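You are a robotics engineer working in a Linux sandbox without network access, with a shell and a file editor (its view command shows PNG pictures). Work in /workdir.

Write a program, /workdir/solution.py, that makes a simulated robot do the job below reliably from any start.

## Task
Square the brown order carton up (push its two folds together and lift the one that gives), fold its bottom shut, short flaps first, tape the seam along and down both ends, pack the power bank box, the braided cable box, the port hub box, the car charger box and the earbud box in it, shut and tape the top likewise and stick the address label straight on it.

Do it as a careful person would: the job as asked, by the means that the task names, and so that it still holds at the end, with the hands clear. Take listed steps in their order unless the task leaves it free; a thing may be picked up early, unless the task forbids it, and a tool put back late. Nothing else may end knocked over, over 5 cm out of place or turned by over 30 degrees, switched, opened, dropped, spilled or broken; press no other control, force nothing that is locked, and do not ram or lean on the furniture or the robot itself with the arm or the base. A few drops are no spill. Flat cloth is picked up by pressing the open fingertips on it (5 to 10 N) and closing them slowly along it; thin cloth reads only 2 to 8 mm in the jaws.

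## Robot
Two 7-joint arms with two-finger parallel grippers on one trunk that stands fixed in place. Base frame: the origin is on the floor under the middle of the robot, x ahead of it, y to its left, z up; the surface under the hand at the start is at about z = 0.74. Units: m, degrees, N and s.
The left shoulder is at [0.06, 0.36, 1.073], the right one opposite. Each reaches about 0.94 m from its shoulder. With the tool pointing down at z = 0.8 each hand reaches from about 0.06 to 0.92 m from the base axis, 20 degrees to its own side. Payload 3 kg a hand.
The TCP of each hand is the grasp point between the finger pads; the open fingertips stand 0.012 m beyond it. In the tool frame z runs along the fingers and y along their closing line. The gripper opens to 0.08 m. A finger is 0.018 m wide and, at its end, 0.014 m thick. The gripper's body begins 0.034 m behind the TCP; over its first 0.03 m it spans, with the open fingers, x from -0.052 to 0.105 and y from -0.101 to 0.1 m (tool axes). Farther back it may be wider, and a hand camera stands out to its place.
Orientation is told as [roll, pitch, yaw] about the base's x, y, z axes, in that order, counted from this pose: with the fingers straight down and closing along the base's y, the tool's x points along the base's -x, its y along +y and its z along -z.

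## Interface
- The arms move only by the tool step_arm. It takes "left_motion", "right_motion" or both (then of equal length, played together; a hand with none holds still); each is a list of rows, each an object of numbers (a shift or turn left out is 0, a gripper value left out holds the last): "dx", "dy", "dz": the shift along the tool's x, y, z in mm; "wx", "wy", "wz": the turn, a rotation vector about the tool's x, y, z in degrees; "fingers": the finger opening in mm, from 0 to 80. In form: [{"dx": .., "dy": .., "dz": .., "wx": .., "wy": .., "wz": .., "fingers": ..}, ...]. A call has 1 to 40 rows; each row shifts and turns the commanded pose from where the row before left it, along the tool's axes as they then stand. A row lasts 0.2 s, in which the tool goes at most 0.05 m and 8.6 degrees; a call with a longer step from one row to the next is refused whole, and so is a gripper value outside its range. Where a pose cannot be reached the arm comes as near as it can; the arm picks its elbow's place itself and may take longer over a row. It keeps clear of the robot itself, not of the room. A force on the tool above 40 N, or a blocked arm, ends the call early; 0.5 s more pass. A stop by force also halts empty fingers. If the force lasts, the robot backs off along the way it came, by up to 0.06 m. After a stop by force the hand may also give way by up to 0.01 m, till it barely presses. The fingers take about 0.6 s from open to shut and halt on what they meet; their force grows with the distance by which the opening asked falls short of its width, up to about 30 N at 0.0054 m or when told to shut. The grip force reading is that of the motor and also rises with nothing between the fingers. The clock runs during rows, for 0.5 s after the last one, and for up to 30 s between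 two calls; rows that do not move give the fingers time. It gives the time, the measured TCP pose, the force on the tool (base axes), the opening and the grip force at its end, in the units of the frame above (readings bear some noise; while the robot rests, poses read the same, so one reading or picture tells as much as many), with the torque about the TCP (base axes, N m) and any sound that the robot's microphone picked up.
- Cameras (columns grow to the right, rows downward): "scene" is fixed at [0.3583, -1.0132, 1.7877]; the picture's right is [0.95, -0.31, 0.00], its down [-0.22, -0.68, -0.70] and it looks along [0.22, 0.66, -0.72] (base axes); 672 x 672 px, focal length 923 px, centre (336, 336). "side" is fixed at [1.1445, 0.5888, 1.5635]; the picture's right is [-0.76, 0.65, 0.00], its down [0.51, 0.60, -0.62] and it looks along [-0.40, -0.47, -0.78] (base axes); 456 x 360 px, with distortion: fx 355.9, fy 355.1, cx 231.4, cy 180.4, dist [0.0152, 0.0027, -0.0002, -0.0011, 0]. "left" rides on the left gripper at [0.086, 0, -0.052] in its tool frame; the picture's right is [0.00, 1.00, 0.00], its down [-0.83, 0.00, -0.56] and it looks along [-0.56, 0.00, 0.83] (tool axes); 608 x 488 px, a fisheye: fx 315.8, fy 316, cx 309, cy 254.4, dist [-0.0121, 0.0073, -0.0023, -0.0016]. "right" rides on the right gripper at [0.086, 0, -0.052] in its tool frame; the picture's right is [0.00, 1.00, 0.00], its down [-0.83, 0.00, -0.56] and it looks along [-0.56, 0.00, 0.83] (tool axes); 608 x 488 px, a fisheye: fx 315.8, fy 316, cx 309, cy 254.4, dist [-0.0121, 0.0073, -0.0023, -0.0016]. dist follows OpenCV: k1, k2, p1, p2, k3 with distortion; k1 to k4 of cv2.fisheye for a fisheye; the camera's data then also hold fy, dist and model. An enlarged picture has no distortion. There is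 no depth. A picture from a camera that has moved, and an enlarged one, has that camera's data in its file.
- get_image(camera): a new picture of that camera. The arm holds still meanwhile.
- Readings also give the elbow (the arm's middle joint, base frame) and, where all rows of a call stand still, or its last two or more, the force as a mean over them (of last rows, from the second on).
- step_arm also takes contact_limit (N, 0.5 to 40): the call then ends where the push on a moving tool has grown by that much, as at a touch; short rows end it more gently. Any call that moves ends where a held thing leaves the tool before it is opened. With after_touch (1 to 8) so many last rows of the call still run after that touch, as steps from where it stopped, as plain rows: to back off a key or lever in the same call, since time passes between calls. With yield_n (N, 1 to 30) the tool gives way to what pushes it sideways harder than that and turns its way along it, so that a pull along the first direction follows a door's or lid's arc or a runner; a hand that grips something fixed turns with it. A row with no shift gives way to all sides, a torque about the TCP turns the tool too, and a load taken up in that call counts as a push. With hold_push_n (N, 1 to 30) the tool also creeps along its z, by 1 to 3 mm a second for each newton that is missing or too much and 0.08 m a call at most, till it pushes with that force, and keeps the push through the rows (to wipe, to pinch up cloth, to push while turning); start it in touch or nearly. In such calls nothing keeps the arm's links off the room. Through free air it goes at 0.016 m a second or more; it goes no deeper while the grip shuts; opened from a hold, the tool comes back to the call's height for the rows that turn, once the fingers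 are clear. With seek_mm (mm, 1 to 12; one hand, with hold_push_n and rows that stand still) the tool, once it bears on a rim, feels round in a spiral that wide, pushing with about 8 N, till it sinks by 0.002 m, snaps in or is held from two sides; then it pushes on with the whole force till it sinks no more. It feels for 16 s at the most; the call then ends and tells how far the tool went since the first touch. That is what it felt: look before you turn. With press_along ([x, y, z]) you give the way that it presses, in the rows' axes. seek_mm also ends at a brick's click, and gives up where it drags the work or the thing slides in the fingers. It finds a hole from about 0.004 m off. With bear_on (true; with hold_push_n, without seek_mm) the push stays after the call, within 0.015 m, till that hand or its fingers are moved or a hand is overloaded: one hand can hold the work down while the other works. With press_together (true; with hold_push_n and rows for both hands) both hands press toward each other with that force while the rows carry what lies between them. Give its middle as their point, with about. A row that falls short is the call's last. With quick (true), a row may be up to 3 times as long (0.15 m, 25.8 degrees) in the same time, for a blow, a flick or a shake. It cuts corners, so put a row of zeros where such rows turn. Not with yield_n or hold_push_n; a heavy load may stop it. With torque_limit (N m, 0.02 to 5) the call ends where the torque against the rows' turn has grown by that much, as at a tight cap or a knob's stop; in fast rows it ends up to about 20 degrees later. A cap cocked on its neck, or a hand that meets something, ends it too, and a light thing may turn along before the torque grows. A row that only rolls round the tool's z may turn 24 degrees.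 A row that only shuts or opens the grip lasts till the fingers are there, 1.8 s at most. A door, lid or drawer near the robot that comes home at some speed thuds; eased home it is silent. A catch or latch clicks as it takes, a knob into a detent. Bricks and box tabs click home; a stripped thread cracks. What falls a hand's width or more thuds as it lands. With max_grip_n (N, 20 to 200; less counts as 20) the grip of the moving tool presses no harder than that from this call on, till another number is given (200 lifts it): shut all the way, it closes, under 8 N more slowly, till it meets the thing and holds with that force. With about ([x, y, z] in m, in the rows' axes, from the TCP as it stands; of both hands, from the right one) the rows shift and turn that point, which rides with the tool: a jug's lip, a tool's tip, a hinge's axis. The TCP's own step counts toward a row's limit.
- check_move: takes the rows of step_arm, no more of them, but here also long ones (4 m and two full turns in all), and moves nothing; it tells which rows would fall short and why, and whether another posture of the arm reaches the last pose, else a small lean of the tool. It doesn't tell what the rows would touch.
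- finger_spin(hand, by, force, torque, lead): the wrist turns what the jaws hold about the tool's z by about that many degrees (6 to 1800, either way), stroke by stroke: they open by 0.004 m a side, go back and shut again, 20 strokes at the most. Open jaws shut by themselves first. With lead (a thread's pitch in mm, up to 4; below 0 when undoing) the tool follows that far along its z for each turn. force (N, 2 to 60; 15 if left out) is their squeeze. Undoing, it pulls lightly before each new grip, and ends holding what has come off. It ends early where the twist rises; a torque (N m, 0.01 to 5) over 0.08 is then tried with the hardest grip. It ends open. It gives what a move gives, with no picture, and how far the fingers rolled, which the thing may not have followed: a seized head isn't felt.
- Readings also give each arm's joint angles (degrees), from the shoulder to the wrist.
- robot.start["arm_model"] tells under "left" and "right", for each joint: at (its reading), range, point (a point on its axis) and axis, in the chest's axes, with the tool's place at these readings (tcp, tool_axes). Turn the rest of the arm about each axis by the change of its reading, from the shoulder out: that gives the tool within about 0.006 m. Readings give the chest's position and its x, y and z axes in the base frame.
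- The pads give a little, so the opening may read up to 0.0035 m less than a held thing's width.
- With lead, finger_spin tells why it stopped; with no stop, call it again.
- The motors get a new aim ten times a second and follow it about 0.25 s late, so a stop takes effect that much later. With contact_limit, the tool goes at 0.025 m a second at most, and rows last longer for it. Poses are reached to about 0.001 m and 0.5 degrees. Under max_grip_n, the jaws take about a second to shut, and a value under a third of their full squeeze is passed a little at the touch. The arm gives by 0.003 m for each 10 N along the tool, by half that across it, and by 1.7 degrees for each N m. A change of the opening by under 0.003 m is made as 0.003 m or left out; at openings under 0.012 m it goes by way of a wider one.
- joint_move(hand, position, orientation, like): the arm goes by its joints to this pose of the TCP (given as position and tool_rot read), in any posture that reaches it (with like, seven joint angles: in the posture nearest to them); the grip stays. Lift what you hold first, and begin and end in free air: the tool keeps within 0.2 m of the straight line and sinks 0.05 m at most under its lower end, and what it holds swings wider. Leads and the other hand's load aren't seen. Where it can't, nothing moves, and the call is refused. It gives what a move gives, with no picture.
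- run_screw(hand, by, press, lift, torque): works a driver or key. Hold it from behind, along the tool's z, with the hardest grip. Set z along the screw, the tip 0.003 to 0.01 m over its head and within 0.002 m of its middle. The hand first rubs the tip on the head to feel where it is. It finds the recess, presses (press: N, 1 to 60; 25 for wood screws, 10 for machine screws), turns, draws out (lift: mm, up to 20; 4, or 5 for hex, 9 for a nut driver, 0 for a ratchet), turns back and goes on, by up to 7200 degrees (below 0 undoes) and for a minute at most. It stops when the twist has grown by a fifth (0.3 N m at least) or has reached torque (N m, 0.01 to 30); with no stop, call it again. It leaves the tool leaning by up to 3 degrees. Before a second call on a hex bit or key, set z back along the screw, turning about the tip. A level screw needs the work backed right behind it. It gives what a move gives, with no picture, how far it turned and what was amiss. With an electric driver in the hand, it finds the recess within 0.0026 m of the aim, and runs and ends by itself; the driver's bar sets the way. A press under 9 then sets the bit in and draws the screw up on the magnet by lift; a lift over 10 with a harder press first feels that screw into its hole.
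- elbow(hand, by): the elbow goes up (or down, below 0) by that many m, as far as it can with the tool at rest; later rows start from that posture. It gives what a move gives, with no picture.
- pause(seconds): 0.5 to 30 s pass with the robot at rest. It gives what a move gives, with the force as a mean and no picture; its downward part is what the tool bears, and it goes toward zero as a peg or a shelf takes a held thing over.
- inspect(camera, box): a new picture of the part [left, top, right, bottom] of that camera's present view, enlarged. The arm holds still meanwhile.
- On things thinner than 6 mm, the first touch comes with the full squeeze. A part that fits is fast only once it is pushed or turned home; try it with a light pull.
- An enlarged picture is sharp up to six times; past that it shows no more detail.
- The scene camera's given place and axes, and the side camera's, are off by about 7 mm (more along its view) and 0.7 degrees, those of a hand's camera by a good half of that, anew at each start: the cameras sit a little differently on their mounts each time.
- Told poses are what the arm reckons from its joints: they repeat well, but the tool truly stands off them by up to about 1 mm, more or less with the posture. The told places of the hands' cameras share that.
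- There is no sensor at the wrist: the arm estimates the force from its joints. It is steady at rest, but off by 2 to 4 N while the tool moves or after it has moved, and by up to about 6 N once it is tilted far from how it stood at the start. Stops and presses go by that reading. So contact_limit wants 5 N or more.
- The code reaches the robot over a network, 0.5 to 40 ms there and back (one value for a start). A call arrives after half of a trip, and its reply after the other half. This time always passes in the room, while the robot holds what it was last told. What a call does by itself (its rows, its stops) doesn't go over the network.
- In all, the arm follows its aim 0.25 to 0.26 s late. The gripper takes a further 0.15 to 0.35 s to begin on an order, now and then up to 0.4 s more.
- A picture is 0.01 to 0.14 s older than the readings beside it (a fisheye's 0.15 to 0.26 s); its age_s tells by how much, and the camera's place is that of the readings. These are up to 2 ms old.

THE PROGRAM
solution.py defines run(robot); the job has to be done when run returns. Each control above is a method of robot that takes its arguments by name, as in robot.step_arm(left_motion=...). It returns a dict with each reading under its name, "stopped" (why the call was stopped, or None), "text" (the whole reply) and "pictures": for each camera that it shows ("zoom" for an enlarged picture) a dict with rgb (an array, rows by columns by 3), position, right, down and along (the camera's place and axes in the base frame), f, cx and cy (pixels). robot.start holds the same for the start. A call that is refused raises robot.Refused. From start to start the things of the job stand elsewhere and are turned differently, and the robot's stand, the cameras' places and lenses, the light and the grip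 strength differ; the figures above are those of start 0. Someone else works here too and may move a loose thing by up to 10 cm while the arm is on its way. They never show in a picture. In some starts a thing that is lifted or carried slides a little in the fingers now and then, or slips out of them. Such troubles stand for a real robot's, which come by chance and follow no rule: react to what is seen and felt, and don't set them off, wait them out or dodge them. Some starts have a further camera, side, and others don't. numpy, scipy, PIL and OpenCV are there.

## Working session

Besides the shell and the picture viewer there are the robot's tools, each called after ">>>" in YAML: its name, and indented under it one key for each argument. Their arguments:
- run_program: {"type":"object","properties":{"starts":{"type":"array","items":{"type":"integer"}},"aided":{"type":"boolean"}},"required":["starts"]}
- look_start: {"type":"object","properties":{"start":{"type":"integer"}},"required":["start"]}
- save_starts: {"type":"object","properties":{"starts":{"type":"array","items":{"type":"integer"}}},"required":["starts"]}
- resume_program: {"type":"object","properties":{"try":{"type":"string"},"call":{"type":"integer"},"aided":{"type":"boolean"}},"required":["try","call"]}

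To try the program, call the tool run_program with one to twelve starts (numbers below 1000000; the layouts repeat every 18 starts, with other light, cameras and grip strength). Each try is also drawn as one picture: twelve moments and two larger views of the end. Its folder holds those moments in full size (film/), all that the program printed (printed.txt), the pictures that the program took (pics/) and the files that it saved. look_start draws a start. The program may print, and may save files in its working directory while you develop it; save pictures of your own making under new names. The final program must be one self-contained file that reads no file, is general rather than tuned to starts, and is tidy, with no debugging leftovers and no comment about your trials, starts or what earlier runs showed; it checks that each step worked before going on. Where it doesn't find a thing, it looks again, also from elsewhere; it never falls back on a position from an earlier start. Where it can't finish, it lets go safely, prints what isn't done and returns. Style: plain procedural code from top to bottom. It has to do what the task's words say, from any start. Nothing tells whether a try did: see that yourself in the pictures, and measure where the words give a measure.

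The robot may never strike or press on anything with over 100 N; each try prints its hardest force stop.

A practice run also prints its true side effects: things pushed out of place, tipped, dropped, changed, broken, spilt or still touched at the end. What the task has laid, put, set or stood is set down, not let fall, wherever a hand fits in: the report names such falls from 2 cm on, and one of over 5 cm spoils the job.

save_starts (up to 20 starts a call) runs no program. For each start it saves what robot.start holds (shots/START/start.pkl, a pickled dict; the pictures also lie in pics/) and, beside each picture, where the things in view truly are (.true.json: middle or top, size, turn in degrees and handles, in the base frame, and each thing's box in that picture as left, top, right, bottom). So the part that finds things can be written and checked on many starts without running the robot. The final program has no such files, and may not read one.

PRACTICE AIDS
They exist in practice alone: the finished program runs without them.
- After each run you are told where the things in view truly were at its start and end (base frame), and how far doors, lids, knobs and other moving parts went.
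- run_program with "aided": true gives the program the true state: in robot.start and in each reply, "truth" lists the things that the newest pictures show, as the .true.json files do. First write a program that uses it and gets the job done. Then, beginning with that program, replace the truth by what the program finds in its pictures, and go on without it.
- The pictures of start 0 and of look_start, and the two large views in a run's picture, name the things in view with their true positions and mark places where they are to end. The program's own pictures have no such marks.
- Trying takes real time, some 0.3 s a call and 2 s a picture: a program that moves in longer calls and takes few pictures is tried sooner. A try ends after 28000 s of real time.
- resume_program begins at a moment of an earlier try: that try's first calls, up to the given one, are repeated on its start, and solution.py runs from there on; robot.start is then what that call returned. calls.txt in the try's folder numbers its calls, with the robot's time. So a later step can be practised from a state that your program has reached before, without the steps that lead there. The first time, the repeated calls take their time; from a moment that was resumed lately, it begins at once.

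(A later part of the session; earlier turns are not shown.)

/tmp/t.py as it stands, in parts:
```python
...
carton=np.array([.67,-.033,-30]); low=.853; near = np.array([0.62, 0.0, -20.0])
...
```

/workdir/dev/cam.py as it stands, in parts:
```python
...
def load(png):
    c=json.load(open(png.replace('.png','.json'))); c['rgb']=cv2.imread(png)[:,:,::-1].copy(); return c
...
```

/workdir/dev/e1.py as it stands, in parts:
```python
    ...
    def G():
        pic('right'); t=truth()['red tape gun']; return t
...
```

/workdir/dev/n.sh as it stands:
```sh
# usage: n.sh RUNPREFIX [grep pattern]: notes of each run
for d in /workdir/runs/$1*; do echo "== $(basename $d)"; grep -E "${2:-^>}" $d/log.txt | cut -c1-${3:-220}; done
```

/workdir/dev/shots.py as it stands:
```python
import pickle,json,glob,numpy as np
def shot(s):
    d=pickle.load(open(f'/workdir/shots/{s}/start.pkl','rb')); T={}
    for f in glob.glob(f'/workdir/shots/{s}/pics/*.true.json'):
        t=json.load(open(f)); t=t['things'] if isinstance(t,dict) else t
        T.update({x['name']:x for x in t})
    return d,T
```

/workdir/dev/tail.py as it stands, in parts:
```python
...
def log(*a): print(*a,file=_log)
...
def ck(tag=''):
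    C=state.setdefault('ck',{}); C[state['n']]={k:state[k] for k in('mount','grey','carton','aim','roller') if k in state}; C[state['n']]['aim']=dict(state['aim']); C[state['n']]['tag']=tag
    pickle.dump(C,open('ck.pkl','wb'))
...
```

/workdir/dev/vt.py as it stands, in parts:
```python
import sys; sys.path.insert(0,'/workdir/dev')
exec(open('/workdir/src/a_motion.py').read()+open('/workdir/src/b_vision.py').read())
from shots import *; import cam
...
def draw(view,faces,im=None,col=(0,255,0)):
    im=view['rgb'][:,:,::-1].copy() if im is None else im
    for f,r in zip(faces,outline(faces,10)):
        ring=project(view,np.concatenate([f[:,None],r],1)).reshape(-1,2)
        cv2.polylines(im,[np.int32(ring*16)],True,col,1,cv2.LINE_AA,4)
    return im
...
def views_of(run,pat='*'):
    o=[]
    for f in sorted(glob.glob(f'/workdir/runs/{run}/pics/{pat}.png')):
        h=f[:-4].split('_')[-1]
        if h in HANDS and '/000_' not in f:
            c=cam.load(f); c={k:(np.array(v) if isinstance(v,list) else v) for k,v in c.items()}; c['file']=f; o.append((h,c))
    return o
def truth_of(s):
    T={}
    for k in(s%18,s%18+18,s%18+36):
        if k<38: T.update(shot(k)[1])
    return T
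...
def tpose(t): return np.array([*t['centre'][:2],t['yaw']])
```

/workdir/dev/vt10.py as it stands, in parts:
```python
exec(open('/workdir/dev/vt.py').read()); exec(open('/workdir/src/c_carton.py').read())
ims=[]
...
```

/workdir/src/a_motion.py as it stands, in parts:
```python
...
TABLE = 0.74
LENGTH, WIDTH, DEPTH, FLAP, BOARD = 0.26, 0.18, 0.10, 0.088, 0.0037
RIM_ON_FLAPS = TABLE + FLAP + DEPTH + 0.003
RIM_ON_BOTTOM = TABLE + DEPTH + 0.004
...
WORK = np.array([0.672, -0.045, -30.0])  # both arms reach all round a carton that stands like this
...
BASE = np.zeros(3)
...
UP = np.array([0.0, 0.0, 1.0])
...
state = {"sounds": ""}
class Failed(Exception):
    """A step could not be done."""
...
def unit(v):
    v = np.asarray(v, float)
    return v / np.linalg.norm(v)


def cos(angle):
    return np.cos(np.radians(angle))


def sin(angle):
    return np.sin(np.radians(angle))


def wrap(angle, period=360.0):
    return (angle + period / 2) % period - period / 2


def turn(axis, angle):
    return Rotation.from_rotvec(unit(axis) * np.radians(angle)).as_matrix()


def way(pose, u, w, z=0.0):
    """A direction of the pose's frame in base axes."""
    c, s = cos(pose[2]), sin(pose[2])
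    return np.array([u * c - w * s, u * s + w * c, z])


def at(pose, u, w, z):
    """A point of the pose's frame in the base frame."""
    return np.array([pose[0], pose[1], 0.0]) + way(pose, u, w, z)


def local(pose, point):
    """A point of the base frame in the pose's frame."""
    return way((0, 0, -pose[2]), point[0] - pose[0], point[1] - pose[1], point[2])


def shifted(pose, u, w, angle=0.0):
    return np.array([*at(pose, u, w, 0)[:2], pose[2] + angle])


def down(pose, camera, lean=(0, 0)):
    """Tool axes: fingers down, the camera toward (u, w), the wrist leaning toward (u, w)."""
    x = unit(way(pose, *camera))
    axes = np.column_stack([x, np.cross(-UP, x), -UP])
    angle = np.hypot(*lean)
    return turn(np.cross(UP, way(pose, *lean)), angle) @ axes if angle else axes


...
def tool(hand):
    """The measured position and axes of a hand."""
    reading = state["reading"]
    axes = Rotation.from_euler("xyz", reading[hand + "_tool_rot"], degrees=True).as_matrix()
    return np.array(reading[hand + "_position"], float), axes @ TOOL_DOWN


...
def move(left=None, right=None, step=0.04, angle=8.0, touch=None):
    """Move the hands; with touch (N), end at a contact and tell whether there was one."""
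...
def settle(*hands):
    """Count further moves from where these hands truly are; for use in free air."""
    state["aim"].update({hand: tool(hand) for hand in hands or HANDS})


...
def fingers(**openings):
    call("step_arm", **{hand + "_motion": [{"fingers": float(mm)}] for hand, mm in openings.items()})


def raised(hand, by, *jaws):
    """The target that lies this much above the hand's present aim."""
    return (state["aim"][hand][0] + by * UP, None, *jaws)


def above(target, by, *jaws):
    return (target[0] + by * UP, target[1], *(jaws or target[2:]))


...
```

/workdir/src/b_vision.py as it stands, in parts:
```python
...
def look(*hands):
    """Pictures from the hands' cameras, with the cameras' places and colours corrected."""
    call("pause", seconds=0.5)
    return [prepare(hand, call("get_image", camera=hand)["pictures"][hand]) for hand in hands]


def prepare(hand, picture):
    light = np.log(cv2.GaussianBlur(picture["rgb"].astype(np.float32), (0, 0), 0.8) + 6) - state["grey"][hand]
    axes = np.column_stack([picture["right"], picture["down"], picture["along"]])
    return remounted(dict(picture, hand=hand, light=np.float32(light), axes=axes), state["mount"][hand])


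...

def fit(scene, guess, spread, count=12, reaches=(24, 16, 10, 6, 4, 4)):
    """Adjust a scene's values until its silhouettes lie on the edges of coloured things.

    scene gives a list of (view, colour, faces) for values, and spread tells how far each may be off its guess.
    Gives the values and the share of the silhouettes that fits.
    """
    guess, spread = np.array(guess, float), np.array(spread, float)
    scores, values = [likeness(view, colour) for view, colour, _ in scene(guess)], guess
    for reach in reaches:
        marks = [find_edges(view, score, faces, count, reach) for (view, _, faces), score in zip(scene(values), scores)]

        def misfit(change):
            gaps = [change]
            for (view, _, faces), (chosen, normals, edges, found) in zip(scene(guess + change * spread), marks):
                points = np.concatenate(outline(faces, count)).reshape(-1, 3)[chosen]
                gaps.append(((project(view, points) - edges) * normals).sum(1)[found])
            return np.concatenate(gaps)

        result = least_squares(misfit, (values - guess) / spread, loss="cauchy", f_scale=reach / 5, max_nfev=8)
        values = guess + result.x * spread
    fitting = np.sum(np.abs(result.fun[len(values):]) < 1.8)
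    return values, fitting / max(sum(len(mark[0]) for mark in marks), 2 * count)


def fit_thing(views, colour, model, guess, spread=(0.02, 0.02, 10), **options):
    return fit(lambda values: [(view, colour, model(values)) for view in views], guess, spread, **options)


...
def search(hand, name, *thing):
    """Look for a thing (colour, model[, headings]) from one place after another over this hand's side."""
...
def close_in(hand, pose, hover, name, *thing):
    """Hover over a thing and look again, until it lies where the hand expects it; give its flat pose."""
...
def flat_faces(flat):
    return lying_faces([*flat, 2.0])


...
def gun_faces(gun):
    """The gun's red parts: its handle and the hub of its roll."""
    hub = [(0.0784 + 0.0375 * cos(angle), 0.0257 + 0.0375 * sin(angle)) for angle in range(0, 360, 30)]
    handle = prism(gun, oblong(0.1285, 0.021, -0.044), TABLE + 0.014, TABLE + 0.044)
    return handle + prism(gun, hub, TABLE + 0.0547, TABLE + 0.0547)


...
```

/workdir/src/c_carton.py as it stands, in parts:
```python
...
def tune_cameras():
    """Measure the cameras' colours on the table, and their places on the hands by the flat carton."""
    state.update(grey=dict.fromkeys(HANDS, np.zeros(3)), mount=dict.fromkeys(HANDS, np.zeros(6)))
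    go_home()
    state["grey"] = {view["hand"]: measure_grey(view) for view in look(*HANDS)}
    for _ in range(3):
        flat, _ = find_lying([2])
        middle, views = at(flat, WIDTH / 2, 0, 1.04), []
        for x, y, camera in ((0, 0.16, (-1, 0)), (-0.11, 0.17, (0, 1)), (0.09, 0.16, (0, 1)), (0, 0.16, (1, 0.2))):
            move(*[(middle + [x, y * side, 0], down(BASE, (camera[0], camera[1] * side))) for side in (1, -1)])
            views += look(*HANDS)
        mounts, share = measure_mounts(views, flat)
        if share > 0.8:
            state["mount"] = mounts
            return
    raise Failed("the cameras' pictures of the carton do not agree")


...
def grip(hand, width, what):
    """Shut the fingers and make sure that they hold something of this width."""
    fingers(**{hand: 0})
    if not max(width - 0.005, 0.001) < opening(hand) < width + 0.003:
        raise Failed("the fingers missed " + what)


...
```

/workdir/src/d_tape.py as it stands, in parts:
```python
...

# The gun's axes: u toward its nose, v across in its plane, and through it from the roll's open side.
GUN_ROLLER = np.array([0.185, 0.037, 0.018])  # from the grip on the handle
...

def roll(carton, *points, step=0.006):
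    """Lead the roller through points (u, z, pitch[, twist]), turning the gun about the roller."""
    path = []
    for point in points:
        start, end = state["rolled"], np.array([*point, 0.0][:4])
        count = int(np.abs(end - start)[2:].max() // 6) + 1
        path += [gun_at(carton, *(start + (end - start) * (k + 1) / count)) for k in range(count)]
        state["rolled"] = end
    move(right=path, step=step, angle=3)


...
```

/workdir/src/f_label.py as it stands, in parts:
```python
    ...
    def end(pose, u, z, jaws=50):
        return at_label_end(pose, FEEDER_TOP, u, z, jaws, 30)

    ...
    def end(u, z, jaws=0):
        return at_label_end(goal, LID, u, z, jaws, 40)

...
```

```bash
cd /workdir; cat > dev/t_slide.py <<'E'
exec(open('/workdir/dev/vt.py').read())
for s in range(12):
    T=truth_of(s); g=shifted(tpose(T['red tape gun']),-.0442,-.0172); l=tpose(T['address label'])+[0,0,90]; l[2]=wrap(l[2],180)
    def gap(g):
        P=np.array([local(l,at(g,u,w,0))[:2] for u in np.linspace(-.005,.04,10) for w in np.linspace(-.1,0,21)])
        def d(lo,hi): return np.linalg.norm(np.maximum(np.maximum(lo-P,P-hi),0),axis=1).min()
        return min(d(np.array([-.057,-.038]),np.array([.057,.038])),d(np.array([-.034,-.059]),np.array([.086,.059])))
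    best={}
    for a in range(120,271,30):
        for r in np.arange(0,.15,.002):
            if gap(g+[r*cos(a),r*sin(a),0])>.008: best[a]=round(r,3); break
    tr={}
    for a in (-25,-15,15,25): tr[a]=round(gap(shifted(shifted(g,.04,0,a),-.04,0)),3)
    print(s,g,l,'gap',round(gap(g),3),best,tr, 'roll edge x',round(at(g,.078,.026,0)[0]-.054,3))
E
python3 dev/t_slide.py
```

```text
0 [ 0.6385 -0.4432 93.    ] [ 0.817 -0.425 30.   ] gap 0.011 {120: np.float64(0.0), 150: np.float64(0.0), 180: np.float64(0.0), 210: np.float64(0.0), 240: np.float64(0.0), 270: np.float64(0.0)} {-25: np.float64(0.027), -15: np.float64(0.015), 15: np.float64(0.006), 25: np.float64(0.013)} roll edge x 0.554
1 [ 0.6467 -0.4862 96.    ] [  0.868  -0.394 -15.   ] gap 0.064 {120: np.float64(0.0), 150: np.float64(0.0), 180: np.float64(0.0), 210: np.float64(0.0), 240: np.float64(0.0), 270: np.float64(0.0)} {-25: np.float64(0.091), -15: np.float64(0.077), 15: np.float64(0.061), 25: np.float64(0.055)} roll edge x 0.559
2 [ 0.6442 -0.4682 90.    ] [  0.899  -0.394 -30.   ] gap 0.091 {120: np.float64(0.0), 150: np.float64(0.0), 180: np.float64(0.0), 210: np.float64(0.0), 240: np.float64(0.0), 270: np.float64(0.0)} {-25: np.float64(0.113), -15: np.float64(0.103), 15: np.float64(0.088), 25: np.float64(0.082)} roll edge x 0.564
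3 [ 0.6522 -0.4662 90.    ] [  0.784  -0.434 -15.   ] gap 0.0 {120: np.float64(0.064), 150: np.float64(0.046), 180: np.float64(0.042), 210: np.float64(0.048), 240: np.float64(0.05), 270: np.float64(0.07)} {-25: np.float64(0.0), -15: np.float64(0.0), 15: np.float64(0.0), 25: np.float64(0.0)} roll edge x 0.572
4 [ 0.6569 -0.4842 82.    ] [ 0.886 -0.409  9.   ] gap 0.074 {120: np.float64(0.0), 150: np.float64(0.0), 180: np.float64(0.0), 210: np.float64(0.0), 240: np.float64(0.0), 270: np.float64(0.0)} {-25: np.float64(0.099), -15: np.float64(0.086), 15: np.float64(0.069), 25: np.float64(0.064)} roll edge x 0.588
5 [ 0.6422 -0.4392 90.    ] [  0.856  -0.418 -33.   ] gap 0.045 {120: np.float64(0.0), 150: np.float64(0.0), 180: np.float64(0.0), 210: np.float64(0.0), 240: np.float64(0.0), 270: np.float64(0.0)} {-25: np.float64(0.059), -15: np.float64(0.049), 15: np.float64(0.037), 25: np.float64(0.041)} roll edge x 0.562
6 [ 0.6445 -0.4602 93.    ] [ 0.799 -0.391 -8.   ] gap 0.0 {120: np.float64(0.03), 150: np.float64(0.016), 180: np.float64(0.014), 210: np.float64(0.016), 240: np.float64(0.016), 270: np.float64(0.016)} {-25: np.float64(0.026), -15: np.float64(0.017), 15: np.float64(0.0), 25: np.float64(0.0)} roll edge x 0.56
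7 [ 0.6631 -0.4643 86.    ] [ 0.937 -0.423  2.   ] gap 0.115 {120: np.float64(0.0), 150: np.float64(0.0), 180: np.float64(0.0), 210: np.float64(0.0), 240: np.float64(0.0), 270: np.float64(0.0)} {-25: np.float64(0.128), -15: np.float64(0.121), 15: np.float64(0.108), 25: np.float64(0.105)} roll edge x 0.589
8 [ 0.6745 -0.4448 97.    ] [  0.929  -0.37  -16.   ] gap 0.094 {120: np.float64(0.0), 150: np.float64(0.0), 180: np.float64(0.0), 210: np.float64(0.0), 240: np.float64(0.0), 270: np.float64(0.0)} {-25: np.float64(0.109), -15: np.float64(0.099), 15: np.float64(0.087), 25: np.float64(0.086)} roll edge x 0.585
9 [ 0.6676 -0.5018 88.    ] [ 0.939 -0.392 14.   ] gap 0.126 {120: np.float64(0.0), 150: np.float64(0.0), 180: np.float64(0.0), 210: np.float64(0.0), 240: np.float64(0.0), 270: np.float64(0.0)} {-25: np.float64(0.149), -15: np.float64(0.137), 15: np.float64(0.122), 25: np.float64(0.116)} roll edge x 0.59
10 [ 0.6814 -0.4885 89.    ] [  0.797  -0.447 -21.   ] gap 0.0 {120: np.float64(0.088), 150: np.float64(0.07), 180: np.float64(0.06), 210: np.float64(0.054), 240: np.float64(0.06), 270: np.float64(0.064)} {-25: np.float64(0.0), -15: np.float64(0.0), 15: np.float64(0.0), 25: np.float64(0.0)} roll edge x 0.603
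11 [ 0.6647 -0.4606 92.    ] [ 0.815 -0.405  0.   ] gap 0.0 {120: np.float64(0.03), 150: np.float64(0.018), 180: np.float64(0.016), 210: np.float64(0.016), 240: np.float64(0.028), 270: np.float64(0.034)} {-25: np.float64(0.016), -15: np.float64(0.0), 15: np.float64(0.0), 25: np.float64(0.0)} roll edge x 0.582
```

```bash
cd /workdir; sh dev/n.sh 084 '^>|!' 200; python3 - <<'E'
exec(open('/workdir/dev/vt.py').read())
print(truth_of(0)['red tape gun'])
E
ls runs | tail -8
```

```text
== 084_start0
> 9 0.03 0.004 False 29.9 0.0218 0 [0.619, -0.401, 0.828] [-0.19, -0.2, -0.01] [-0.2 -0.1 -3.3]
> 20 0.03 0 False 30.3 0.0218 0 [0.62, -0.401, 0.829] [-0.34, 0.11, -0.08] [ 1.3 -0.1 -3.8]
> 30 0.03 -0.008 False 23.3 0.0 0 [0.641, -0.414, 0.769] [0.1, 0.16, -0.11] [ 1.5 -1.   0.8]
#31 main:1390 t48 R(2,-1,1)w0.0 [ 0.641 -0.45   0.828] q[4, 28, -11, 120, -18, 31, -82]  !['stopped in row 1 (right hand): the held thing left the tool; the commanded pose is now the measured one']
> 31 FAILED a move fell short (stopped in row 1 (right hand): the held thing left the tool; the commanded pose is now the measured one)
== 084_start1
> 9 0.03 0.004 False 34.0 0.0218 0 [0.625, -0.445, 0.829] [0.03, -0.34, -0.09] [-0.3  0.1 -5.3]
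> 20 0.03 0 False 34.0 0.0218 0 [0.626, -0.445, 0.828] [0.02, -0.46, 0.01] [ 0.  -0.4 -5.2]
> 30 0.03 -0.008 False 33.9 0.0218 0 [0.627, -0.445, 0.829] [-0.07, -0.31, 0.05] [-1.1  0.2 -4.3]
> 40 0.03 -0.016 False 33.7 0.0218 0 [0.627, -0.445, 0.828] [-0.09, -0.11, -0.13] [ 0.3  0.3 -6. ]
> 50 0.03 -0.026 False 33.6 0.0218 0 [0.628, -0.445, 0.828] [-0.11, -0.33, 0.04] [-0.6  0.3 -5. ]
> 60 0.041 0 False 33.7 0.0218 0 [0.628, -0.445, 0.829] [0.15, -0.41, 0.18] [-0.5 -1.5 -4.4]
== 084_start2
> 9 0.03 0.004 False 42.5 0.022 0 [0.627, -0.424, 0.829] [-0.37, -0.22, 0.24] [-1.4  0.9 -2.9]
> 20 0.03 0 False 42.8 0.022 0 [0.627, -0.424, 0.829] [-0.38, -0.21, 0.09] [-1.8  1.9 -2.1]
> 30 0.03 -0.008 False 42.9 0.022 0 [0.627, -0.425, 0.828] [-0.61, -0.23, 0.1] [-2.   1.5 -3.6]
> 40 0.03 -0.016 False 43.2 0.022 0 [0.627, -0.424, 0.828] [-0.32, -0.23, -0.01] [-1.   0.2 -2.7]
> 50 0.03 -0.026 False 42.8 0.022 0 [0.627, -0.425, 0.829] [-0.63, -0.27, 0.03] [-0.8  1.2 -3.6]
> 60 0.041 0 False 43.3 0.022 0 [0.627, -0.425, 0.829] [-0.35, -0.23, 0.06] [-2.4  1.1 -2.8]
== 084_start4
> 9 0.03 0.004 False 23.4 0.0219 1 [0.646, -0.437, 0.828] [-0.32, -0.16, 0.13] [-1.5  1.3 -4.6]
> 20 0.03 0 False 24.2 0.022 0 [0.647, -0.438, 0.829] [-0.5, -0.15, -0.12] [-0.4  1.1 -5.1]
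> 30 0.03 -0.008 False 24.0 0.022 16 [0.648, -0.44, 0.814] [-0.46, -0.17, -0.05] [-0.3  1.1 -5.3]
> 40 0.03 -0.016 False 24.2 0.022 17 [0.648, -0.441, 0.81] [-0.26, -0.18, 0.08] [-1.5  0.3 -5. ]
> 50 0.03 -0.026 False 24.2 0.022 16 [0.65, -0.44, 0.809] [-0.55, -0.24, 0.09] [-1.5  2.8 -2.9]
> 60 0.041 0 False 24.3 0.0219 1 [0.65, -0.437, 0.829] [-0.38, -0.2, -0.06] [-1.2  0.9 -4.9]
{'name': 'red tape gun', 'centre': [0.619, -0.4, 0.769], 'size': [0.307, 0.125, 0.058], 'yaw': 93.0, 'tilt': 0, 'foot_top_z': [0.74, 0.798], 'handles': [[0.642, -0.493, 0.769]], 'box': [-43, 292, -19, 333]}
083_start0
083_start10
083_start2
083_start3
084_start0
084_start1
084_start2
084_start4
```

```bash
cd /workdir; python3 - <<'E'
import re
p='src/d_tape.py'; s=open(p).read()
a=s.index("# The gun's axes"); b=s.index("def roll(")
new='''# The gun's axes point toward its nose, across it in its plane, and through it from the roll's open side.
GUN_ROLLER = np.array([0.179, 0.037, 0.0085])  # from the grip on the handle
GUN_TILT = 15.0  # the hand leans this far toward the nose
ROLLER_RADIUS = 0.0125
GUN = "tape gun", "red", gun_faces, range(-30, 211, 6)
LABEL = "address label", "white", label_faces, range(-66, 67, 6)
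WALL = LENGTH / 2 + 0.004 + ROLLER_RADIUS  # the roller's place when it touches an end


def gun_axes(heading, pitch=0.0, bank=0.0):
    """The axes of a gun that has been turned from lying on its side: nose down by pitch, rolled by bank."""
    return turn(UP, heading) @ turn([0, 1, 0], pitch) @ turn([1, 0, 0], bank) @ np.diag([1.0, -1.0, -1.0])


def gun_target(roller, axes):
    """The hand's target that gives the gun these axes and puts its roller at this point."""
    return roller - axes @ state["roller"], axes @ turn([0, 1, 0], -state["tilt"]) @ np.diag([-1.0, -1.0, 1.0])


def gun_lying(gun, pitch=0.0):
    """The target for the gun that lies at a flat pose, or is tipped up from there onto its nose."""
    axes = gun_axes(gun[2], pitch)
    return gun_target(at(gun, 0.203, 0, TABLE) + axes @ [-0.018, 0.037, -0.0265], axes)


def gun_at(carton, u, z, pitch, twist=0.0):
    """The target that puts the roller at (u, z) over the seam; at pitch 40 the handle is upright.

    With twist the hand turns on by that angle, so that the jaws spring the roller against a wall.
    """
    position, axes = gun_target(at(carton, u, 0, z), gun_axes(carton[2], 50 + pitch, 90))
    return position, turn(way(carton, 0, 1), twist) @ axes


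def gun_route():
    """The way from the gun's rest to the carton's far end. The gun is never level, where it would sag in the jaws."""
    places = [((0.62, -0.44, 1.02), 80, 32, 0), ((0.55, -0.42, 1.08), 40, 25, 25), ((0.58, -0.36, 1.12), -5, 10, 45),
              ((0.68, -0.28, 1.14), -30, 40, 75)]
    return [(np.array(place), gun_target(BASE, gun_axes(*angles))[1]) for place, *angles in places]


def find_gun():
    state.update(roller=GUN_ROLLER.copy(), tilt=GUN_TILT)
    return close_in("right", search("right", *GUN), lambda pose: above(gun_lying(pose), 0.14, 80), *GUN)


def way_to_room(gun, label):
    """The shift of the gun after which the hand's body, low over its handle, clears the label and its feeder."""
    for distance in np.arange(0, 0.15, 0.005):
        shift = distance * unit([-1, -1.5, 0])
        u, w, _ = np.transpose([local(label, at(gun, u, w, 0) + shift) for u in (0, 0.02, 0.04) for w in (-0.06, -0.1)])
        if not np.any((u > -0.065) & (np.abs(w) < 0.046) | (u > -0.042) & (np.abs(w) < 0.067)):
            break
    return shift


def slide_gun(gun, shift):
    """Take the handle with the fingertips alone and slide the gun along the table."""
    pinch = at(gun, -0.05, 0, TABLE + 0.047), down(gun, (-1, 0))
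    move(right=above(pinch, 0.06, 45))
    move(right=pinch, step=0.01)
    grip("right", 0.022, "the gun's handle")
    move(right=(pinch[0] + shift, None), step=0.008)
    fingers(right=45)
    move(right=raised("right", 0.1))


def see_handle():
    """How the gun's handle lies in the right hand: its shift along the fingers and its sag."""
    position, axes = tool("right")
    nominal = gun_axes(0) @ turn([0, 1, 0], -GUN_TILT) @ np.diag([-1.0, -1.0, 1.0])
    top = (gun_faces(BASE)[0] - [0.006, 0, TABLE + 0.035]) @ nominal

    def handle(values):
        return [position + (top @ turn([0, 1, 0], values[2]).T + [0, values[0], values[1]]) @ axes.T]

    views = look("right")
    fits = [fit_thing(views, "red", handle, (0, 0, sag), (0.003, 0.005, 8), count=40) for sag in (0, 12)]
    state["fits"] = fits
    return max(fits, key=lambda result: result[1])[0][1:]


def take_gun(gun):
    """Grip the gun's handle close to the roll, tip the gun up onto its nose and lift it."""
    move(right=above(gun_lying(gun), 0.04, 42))
    settle("right")
    if move(right=gun_lying(gun), step=0.005, touch=8):
        raise Failed("the hand met something over the gun's handle")
    grip("right", 0.022, "the gun's handle")
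    state["handle"] = see_handle()
    move(right=[gun_lying(gun, pitch) for pitch in (10, 20, 32)], step=0.012)
    move(right=raised("right", 0.1), step=0.015)


def check_gun():
    """Allow for how the gun has slid in the jaws since it was gripped."""
    shift, sag = see_handle() - state["handle"]
    state["dev"]("slid", shift, sag)
    if abs(sag) > 10 or abs(shift) > 0.012:
        raise Failed("the gun has slid too far in the jaws")
    state.update(tilt=GUN_TILT - sag, roller=GUN_ROLLER + [0, 0, shift])


def put_gun_down(gun):
    """Set the gun's nose on the table, lay the gun down and let go."""
    move(right=above(gun_lying(gun, 32), 0.1), step=0.02, angle=5)
    move(right=above(gun_lying(gun, 32), 0.002), step=0.012)
    move(right=[above(gun_lying(gun, pitch), 0.002) for pitch in (20, 10, 3)], step=0.012)
    settle("right")
    move(right=gun_lying(gun), step=0.005, touch=8)
    fingers(right=42)
    move(right=raised("right", 0.14))


'''
s=s[:a]+new+s[b:]
open(p,'w').write(s)
E
cat > dev/t_route.py <<'E'
exec(open('/workdir/dev/vt.py').read()); exec(open('/workdir/src/d_tape.py').read()); import kin
state.update(roller=GUN_ROLLER.copy(),tilt=15.)
for g in ([.65,-.47,90],[.66,-.55,82],[.67,-.44,97]):
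  for rim in (RIM_ON_FLAPS,RIM_ON_BOTTOM):
    T=[gun_lying(g),gun_lying(g,32),above(gun_lying(g,32),.1)]+gun_route()+[gun_at(WORK,WALL+.03,rim+.024,55)]
    q,e=kin.ik('right',*T[0],[0,20,0,120,0,30,-80],100,.3); print(g,q.round(),round(e,4))
    for A,B in zip(T,T[1:]):
        rv=Rotation.from_matrix(A[1].T@B[1]).as_rotvec(); fm=0; em=0; zm=9
        for k in np.linspace(0,1,15):
            R=A[1]@Rotation.from_rotvec(rv*k).as_matrix(); p=A[0]+(B[0]-A[0])*k
            q,e=kin.ik('right',p,R,q,15,.05); G=R@np.diag([-1,-1,1])@turn([0,1,0],15); fm=max(fm,abs(G[2,2])); em=max(em,e); zm=min(zm,(p+G@GUN_ROLLER)[2])
        if rim==RIM_ON_FLAPS or B is T[-1]: print('   ',q.round(),round(em,4),'factor',round(fm,2),'roller zmin',round(zm,3),(p+G@GUN_ROLLER).round(2))
E
python3 dev/t_route.py
```

```text
[0.65, -0.47, 90] [ -7.  36.  -2. 115. -29.  30. -73.] 0.0
    [ 18.  30. -13. 113. -50.  57. -48.] 0.0 factor 1.0 roller zmin 0.766 [ 0.69 -0.27  0.77]
    [ 19.  19. -14. 113. -48.  64. -56.] 0.0 factor 0.85 roller zmin 0.772 [ 0.69 -0.27  0.87]
    [ 19.  14. -15. 113. -44.  73. -55.] 0.0 factor 0.85 roller zmin 0.872 [ 0.68 -0.3   0.92]
    [ 12.  22. -19.  89.  -4. 116. -46.] 0.0 factor 0.88 roller zmin 0.918 [ 0.69 -0.34  0.98]
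    [  5.  12. -22. 101.  41. 105. -18.] 0.0 factor 0.83 roller zmin 0.983 [ 0.75 -0.39  1.06]
    [  1.  17. -15. 109.  90.  95.   7.] 0.0 factor 0.7 roller zmin 0.996 [ 0.78 -0.34  1.  ]
    [ -3.  46.  10.  74. 118.  64.  63.] 0.0 factor 0.2 roller zmin 0.943 [ 0.82 -0.13  0.95]
[0.65, -0.47, 90] [ -7.  36.  -2. 115. -29.  30. -73.] 0.0
    [ -5.  53.  12.  72. 118.  67.  57.] 0.0 factor 0.2 roller zmin 0.868 [ 0.82 -0.13  0.87]
[0.66, -0.55, 82] [-12.  40.  -3. 108. -24.  33. -76.] 0.0
    [ 13.  34. -17. 106. -46.  57. -52.] 0.0 factor 1.0 roller zmin 0.766 [ 0.72 -0.36  0.77]
    [ 14.  24. -18. 106. -45.  65. -59.] 0.0 factor 0.85 roller zmin 0.772 [ 0.72 -0.36  0.87]
    [ 20.  14. -16. 113. -44.  73. -55.] 0.0 factor 0.85 roller zmin 0.872 [ 0.68 -0.3   0.92]
    [ 12.  22. -19.  89.  -4. 116. -46.] 0.0 factor 0.88 roller zmin 0.918 [ 0.69 -0.34  0.98]
    [  5.  12. -23. 101.  41. 105. -19.] 0.0 factor 0.83 roller zmin 0.983 [ 0.75 -0.39  1.06]
    [  2.  17. -16. 109.  90.  95.   7.] 0.0 factor 0.7 roller zmin 0.996 [ 0.78 -0.34  1.  ]
    [ -3.  46.  10.  74. 118.  64.  63.] 0.0 factor 0.2 roller zmin 0.943 [ 0.82 -0.13  0.95]
[0.66, -0.55, 82] [-12.  40.  -3. 108. -24.  33. -76.] 0.0
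    [ -5.  53.  11.  72. 118.  67.  57.] 0.0 factor 0.2 roller zmin 0.868 [ 0.82 -0.13  0.87]
[0.67, -0.44, 97] [ -6.  38.   0. 112. -30.  30. -76.] 0.0
    [ 20.  30. -13. 113. -53.  54. -50.] 0.0 factor 1.0 roller zmin 0.766 [ 0.68 -0.24  0.77]
    [ 21.  19. -13. 113. -50.  62. -58.] 0.0 factor 0.85 roller zmin 0.772 [ 0.68 -0.24  0.87]
    [ 20.  14. -16. 113. -44.  73. -55.] 0.0 factor 0.85 roller zmin 0.872 [ 0.68 -0.3   0.92]
    [ 12.  22. -19.  89.  -4. 116. -46.] 0.0 factor 0.88 roller zmin 0.918 [ 0.69 -0.34  0.98]
    [  5.  12. -23. 101.  41. 105. -19.] 0.0 factor 0.83 roller zmin 0.983 [ 0.75 -0.39  1.06]
    [  2.  17. -16. 109.  90.  95.   7.] 0.0 factor 0.7 roller zmin 0.996 [ 0.78 -0.34  1.  ]
    [ -3.  46.  10.  74. 118.  64.  63.] 0.0 factor 0.2 roller zmin 0.943 [ 0.82 -0.13  0.95]
[0.67, -0.44, 97] [ -6.  38.   0. 112. -30.  30. -76.] 0.0
    [ -5.  53.  11.  72. 118.  67.  57.] 0.0 factor 0.2 roller zmin 0.868 [ 0.82 -0.13  0.87]
```

```bash
cd /workdir; head -40 runs/083_start2/log.txt | cut -c1-330; echo; grep -n "^>" runs/083_start0/log.txt | cut -c1-200 | head -20; ls runs/083_start10/pics | tr '\n' ' '
```

```text
#1 go_home:218 t3 L(1,0,-0)w79.9 [0.62 0.28 1.16] q[-13, 0, 17, 106, 15, 73, -74] R(-2,1,1)w79.9 [ 0.621 -0.28   1.159] q[-7, 0, 11, 106, 15, 73, -74] 
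#2 look:248 t4 
#5 go_home:218 t5 L(0,0,0)w79.9 [0.62 0.28 1.16] q[-13, 0, 17, 106, 15, 73, -74] R(-1,1,1)w79.9 [ 0.621 -0.28   1.16 ] q[-7, 0, 11, 106, 15, 73, -74] 
#6 find_lying:527 t6 L(0,0,0)w79.9 [0.62 0.28 1.16] q[-13, 0, 17, 106, 15, 73, -74] R(-1,0,1)w79.9 [ 0.621 -0.28   1.16 ] q[-7, 0, 11, 106, 15, 73, -74] 
#7 look:248 t7 
> 9 lying [  0.709   0.047 -82.584] 4.5 err [ 1.5 -6.5  0.4] [0.8, 0.76] 
#10 tune_cameras:547 t10 L(2,0,-1)w79.9 [0.719 0.118 1.04 ] q[6, 30, 18, 81, -9, 69, 25] R(-2,0,0)w79.9 [ 0.721 -0.203  1.041] q[6, 24, 7, 89, -3, 66, 15] lW=2
#11 look:248 t11 lW=2
#14 tune_cameras:547 t14 L(2,-0,-1)w79.9 [0.609 0.127 1.04 ] q[-7, 11, 32, 110, -7, 60, -62] R(-1,2,0)w79.9 [ 0.611 -0.213  1.04 ] q[-2, 5, 17, 116, -2, 57, -73] lW=2
#15 look:248 t15 lW=2
#18 tune_cameras:547 t17 L(2,-1,-0)w79.9 [0.808 0.117 1.04 ] q[12, 63, 22, 24, -19, 93, -68] R(-2,1,-0)w79.9 [ 0.81  -0.203  1.039] q[3, 47, 16, 52, -12, 81, -73] lW=2
#19 look:248 t18 lW=2
#22 tune_cameras:547 t19 L(1,1,-1)w79.9 [0.794 0.117 1.041] q[16, 72, 34, 6, -33, 102, -86] R(-1,2,2)w79.9 [ 0.783 -0.203  1.039] q[-1, 39, 20, 67, -13, 75, -95] lW=2 !['left hand out of reach, approached as far as the arm can: row 3 (row 3: joint 4 at its end (1 is at the shoulder); short by 0.011 m and 8.0 degrees)']
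> 22 FAILED a move fell short (out of reach)
#23 back_off:231 t20 L(1,1,-1)w79.9 [0.794 0.117 1.041] q[16, 72, 34, 6, -33, 102, -85] R(-1,2,1)w79.9 [ 0.783 -0.203  1.04 ] q[-1, 39, 20, 66, -13, 75, -95] lW=2
#24 back_off:235 t22 L(1,-1,-0)w79.9 [0.759 0.117 1.06 ] q[-5, 44, 41, 63, -28, 81, -74] lW=2
#25 back_off:235 t23 R(-0,2,2)w79.9 [ 0.76  -0.203  1.06 ] q[-2, 33, 21, 73, -12, 74, -94] lW=2
#26 go_home:218 t25 L(1,0,1)w79.9 [0.62 0.28 1.16] q[-44, 0, 47, 106, 16, 73, -74] R(-3,1,-1)w79.9 [ 0.62 -0.28  1.16] q[-15, 0, 19, 106, 16, 73, -74] 
#27 go_home:223 t27 L(1,0,1)w79.9 [0.62 0.28 1.16] q[-44, 0, 47, 106, 15, 73, -74] 

6:> 9 lying [  0.671   0.095 -81.946] -1.7 err [-5.5 -3.8  0.1] [0.72, 0.71] lW=2
15:> 25 mounts 0.88 [ 1.2  5.5 -8.9 -0.2  0.2 -0.4] [-1.7  2.8  9.6 -0.4 -0.2 -0.4] [-0.1 -0.6  0.2]
19:> 29 gun [ 0.639 -0.443 92.962] err [ 0.8  0.7 -0. ] [0.87, 0.7, 0.48, 0.66]
23:> 34 lying [  0.676   0.1   -81.899] 1.9 err [-0.3  0.5  0.1] [0.99, 0.45, 0.99, 0.33] lW=2
35:> 47 lying [  0.675   0.113 -82.363] 1.9 err [-0.6  0.6  0.6] [0.98, 0.98] lW=2
38:> 51 FAILED the carton has moved
46:> 60 lying [  0.675   0.113 -82.346] 1.9 err [-0.6  0.7  0.7] [0.97, 0.5, 0.97, 0.3] lW=2
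49:> 64 FAILED the carton has moved
57:> 73 lying [  0.676   0.113 -82.383] 2.0 err [-0.5  0.6  0.6] [0.98, 0.5, 0.98, 0.32] lW=2
60:> 77 FAILED the carton has moved
68:> 86 lying [  0.675   0.112 -82.375] 1.9 err [-0.6  0.5  0.6] [0.97, 0.49, 0.98, 0.31] lW=2
71:> 90 FAILED the carton has moved
76:> 94 FAILED the carton did not open
000_left.json 000_left.png 000_right.json 000_right.png 000_scene.json 000_scene.png 000_side.json 000_side.png 003_left.json 003_left.png 004_right.json 004_right.png 009_left.json 009_left.png 010_right.json 010_right.png 014_left.json 014_left.png 015_right.json 015_right.png 018_left.json 018_left.png 019_right.json 019_right.png 023_left.json 023_left.png 024_right.json 024_right.png 027_left.json 027_left.png 028_right.json 028_right.png 033_right.json 033_right.png 038_left.json 038_left.png 039_right.json 039_right.png 043_left.json 043_left.png 044_right.json 044_right.png 053_left.json 053_left.png 054_right.json 054_right.png 058_left.json 058_left.png 059_right.json 059_right.png 069_left.json 069_left.png 070_right.json 070_right.png 073_left.json 073_left.png 074_right.json 074_right.png 090_left.json 090_left.png 091_right.json 091_right.png 111_left.json 111_left.png 112_right.json 112_right.png 122_left.json 122_left.png 123_right.json 123_right.png 135_left.json 135_left.png 136_right.json 136_right.png 152_left.json 152_left.png 153_right.json 153_right.png 166_right.json 166_right.png 169_right.json 169_right.png 172_right.json 172_right.png 181_right.json 181_right.png 203_scene.json 203_scene.png 
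```

```bash
cd /workdir; python3 - <<'E'
p='src/b_vision.py'; s=open(p).read()
s=s.replace("def fit(scene, guess, spread, count=12, reaches=(24, 16, 10, 6, 4, 4)):","def fit(scene, guess, spread, count=12, reaches=(24, 16, 10, 6, 4, 4), slack=1.8):")
s=s.replace("Gives the values and the share of the silhouettes that fits.","Gives the values and the share of the silhouettes that fits within slack pixels.")
s=s.replace("np.abs(result.fun[len(values):]) < 1.8)","np.abs(result.fun[len(values):]) < slack)")
open(p,'w').write(s)
p='src/c_carton.py'; s=open(p).read()
s=s.replace("middle, views = at(flat, WIDTH / 2, 0, 1.04), []","middle, views = np.clip(at(flat, WIDTH / 2, 0, 1.04), [0.6, -0.02, 0], [0.67, 0.02, 2]), []")
open(p,'w').write(s)
E
cat > dev/t_hover.py <<'E'
exec(open('/workdir/dev/vt.py').read()); import pickle
ims=[]
for run in ('083_start0','083_start3','083_start10'):
    C=pickle.load(open(f'/workdir/runs/{run}/ck.pkl','rb')); c=C[max(C)]; state.update(mount=c['mount'],grey=c['grey'])
    V=[prepare(h,p) for h,p in views_of(run)]
    V=[v for v in V if v['position'][2]<.96 and abs(v['position'][0]-.68)<.08][:2]
    L=[l for l in open(f'/workdir/runs/{run}/log.txt') if ' lying ' in l]
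    flat=np.array(L[2 if run[-1]=='0' and run[-2]!='1' else 1].split('[')[1].split(']')[0].split(),float)
    for d in ([0,0,0],[.006,.006,0],[0,.03,0],[.04,0,0],[0,-.06,0],[.07,.05,0]):
        for sl,re in ((6,(24,16,10,8,8)),):
            p,sh=fit_thing(V,'brown',flat_faces,flat+d,slack=sl,reaches=re); print(run,d,((p-flat)*[1000,1000,1]).round(1),round(sh,2))
    ims+=[draw(v,flat_faces(flat)) for v in V]
cv2.imwrite('/tmp/a.png',cv2.resize(np.vstack([np.hstack(ims[0::2]),np.hstack(ims[1::2])]),None,fx=.7,fy=.7))
E
python3 dev/t_hover.py
```

```text
083_start0 [0, 0, 0] [ 1.  -1.7 -0.2] 0.78
083_start0 [0.006, 0.006, 0] [ 1.  -1.2 -0. ] 0.79
083_start0 [0, 0.03, 0] [ 0.9 -1.2 -0.1] 0.8
083_start0 [0.04, 0, 0] [ 1.  -1.6 -0.1] 0.81
083_start0 [0, -0.06, 0] [  9.6 -65.9  -0.1] 0.42
083_start0 [0.07, 0.05, 0] [ 82.   70.6 -13.3] 0.17
083_start3 [0, 0, 0] [ 0.8 -0.1 -0.1] 0.74
083_start3 [0.006, 0.006, 0] [ 0.8 -0.2 -0.1] 0.7
083_start3 [0, 0.03, 0] [-0.2 30.4 -0.2] 0.44
083_start3 [0.04, 0, 0] [36.6  4.2  0.4] 0.31
083_start3 [0, -0.06, 0] [  3.  -55.5  -0.2] 0.31
083_start3 [0.07, 0.05, 0] [48.8 56.1  0.2] 0.14
083_start10 [0, 0, 0] [-0.7 -0.3  0.1] 0.71
083_start10 [0.006, 0.006, 0] [-0.7 -0.3  0.1] 0.72
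083_start10 [0, 0.03, 0] [-0.7 -0.3  0.1] 0.72
083_start10 [0.04, 0, 0] [-0.7 -0.2  0.1] 0.72
083_start10 [0, -0.06, 0] [-10.4 -73.5  -0. ] 0.33
083_start10 [0.07, 0.05, 0] [16.6 57.7 16.7] 0.21
```

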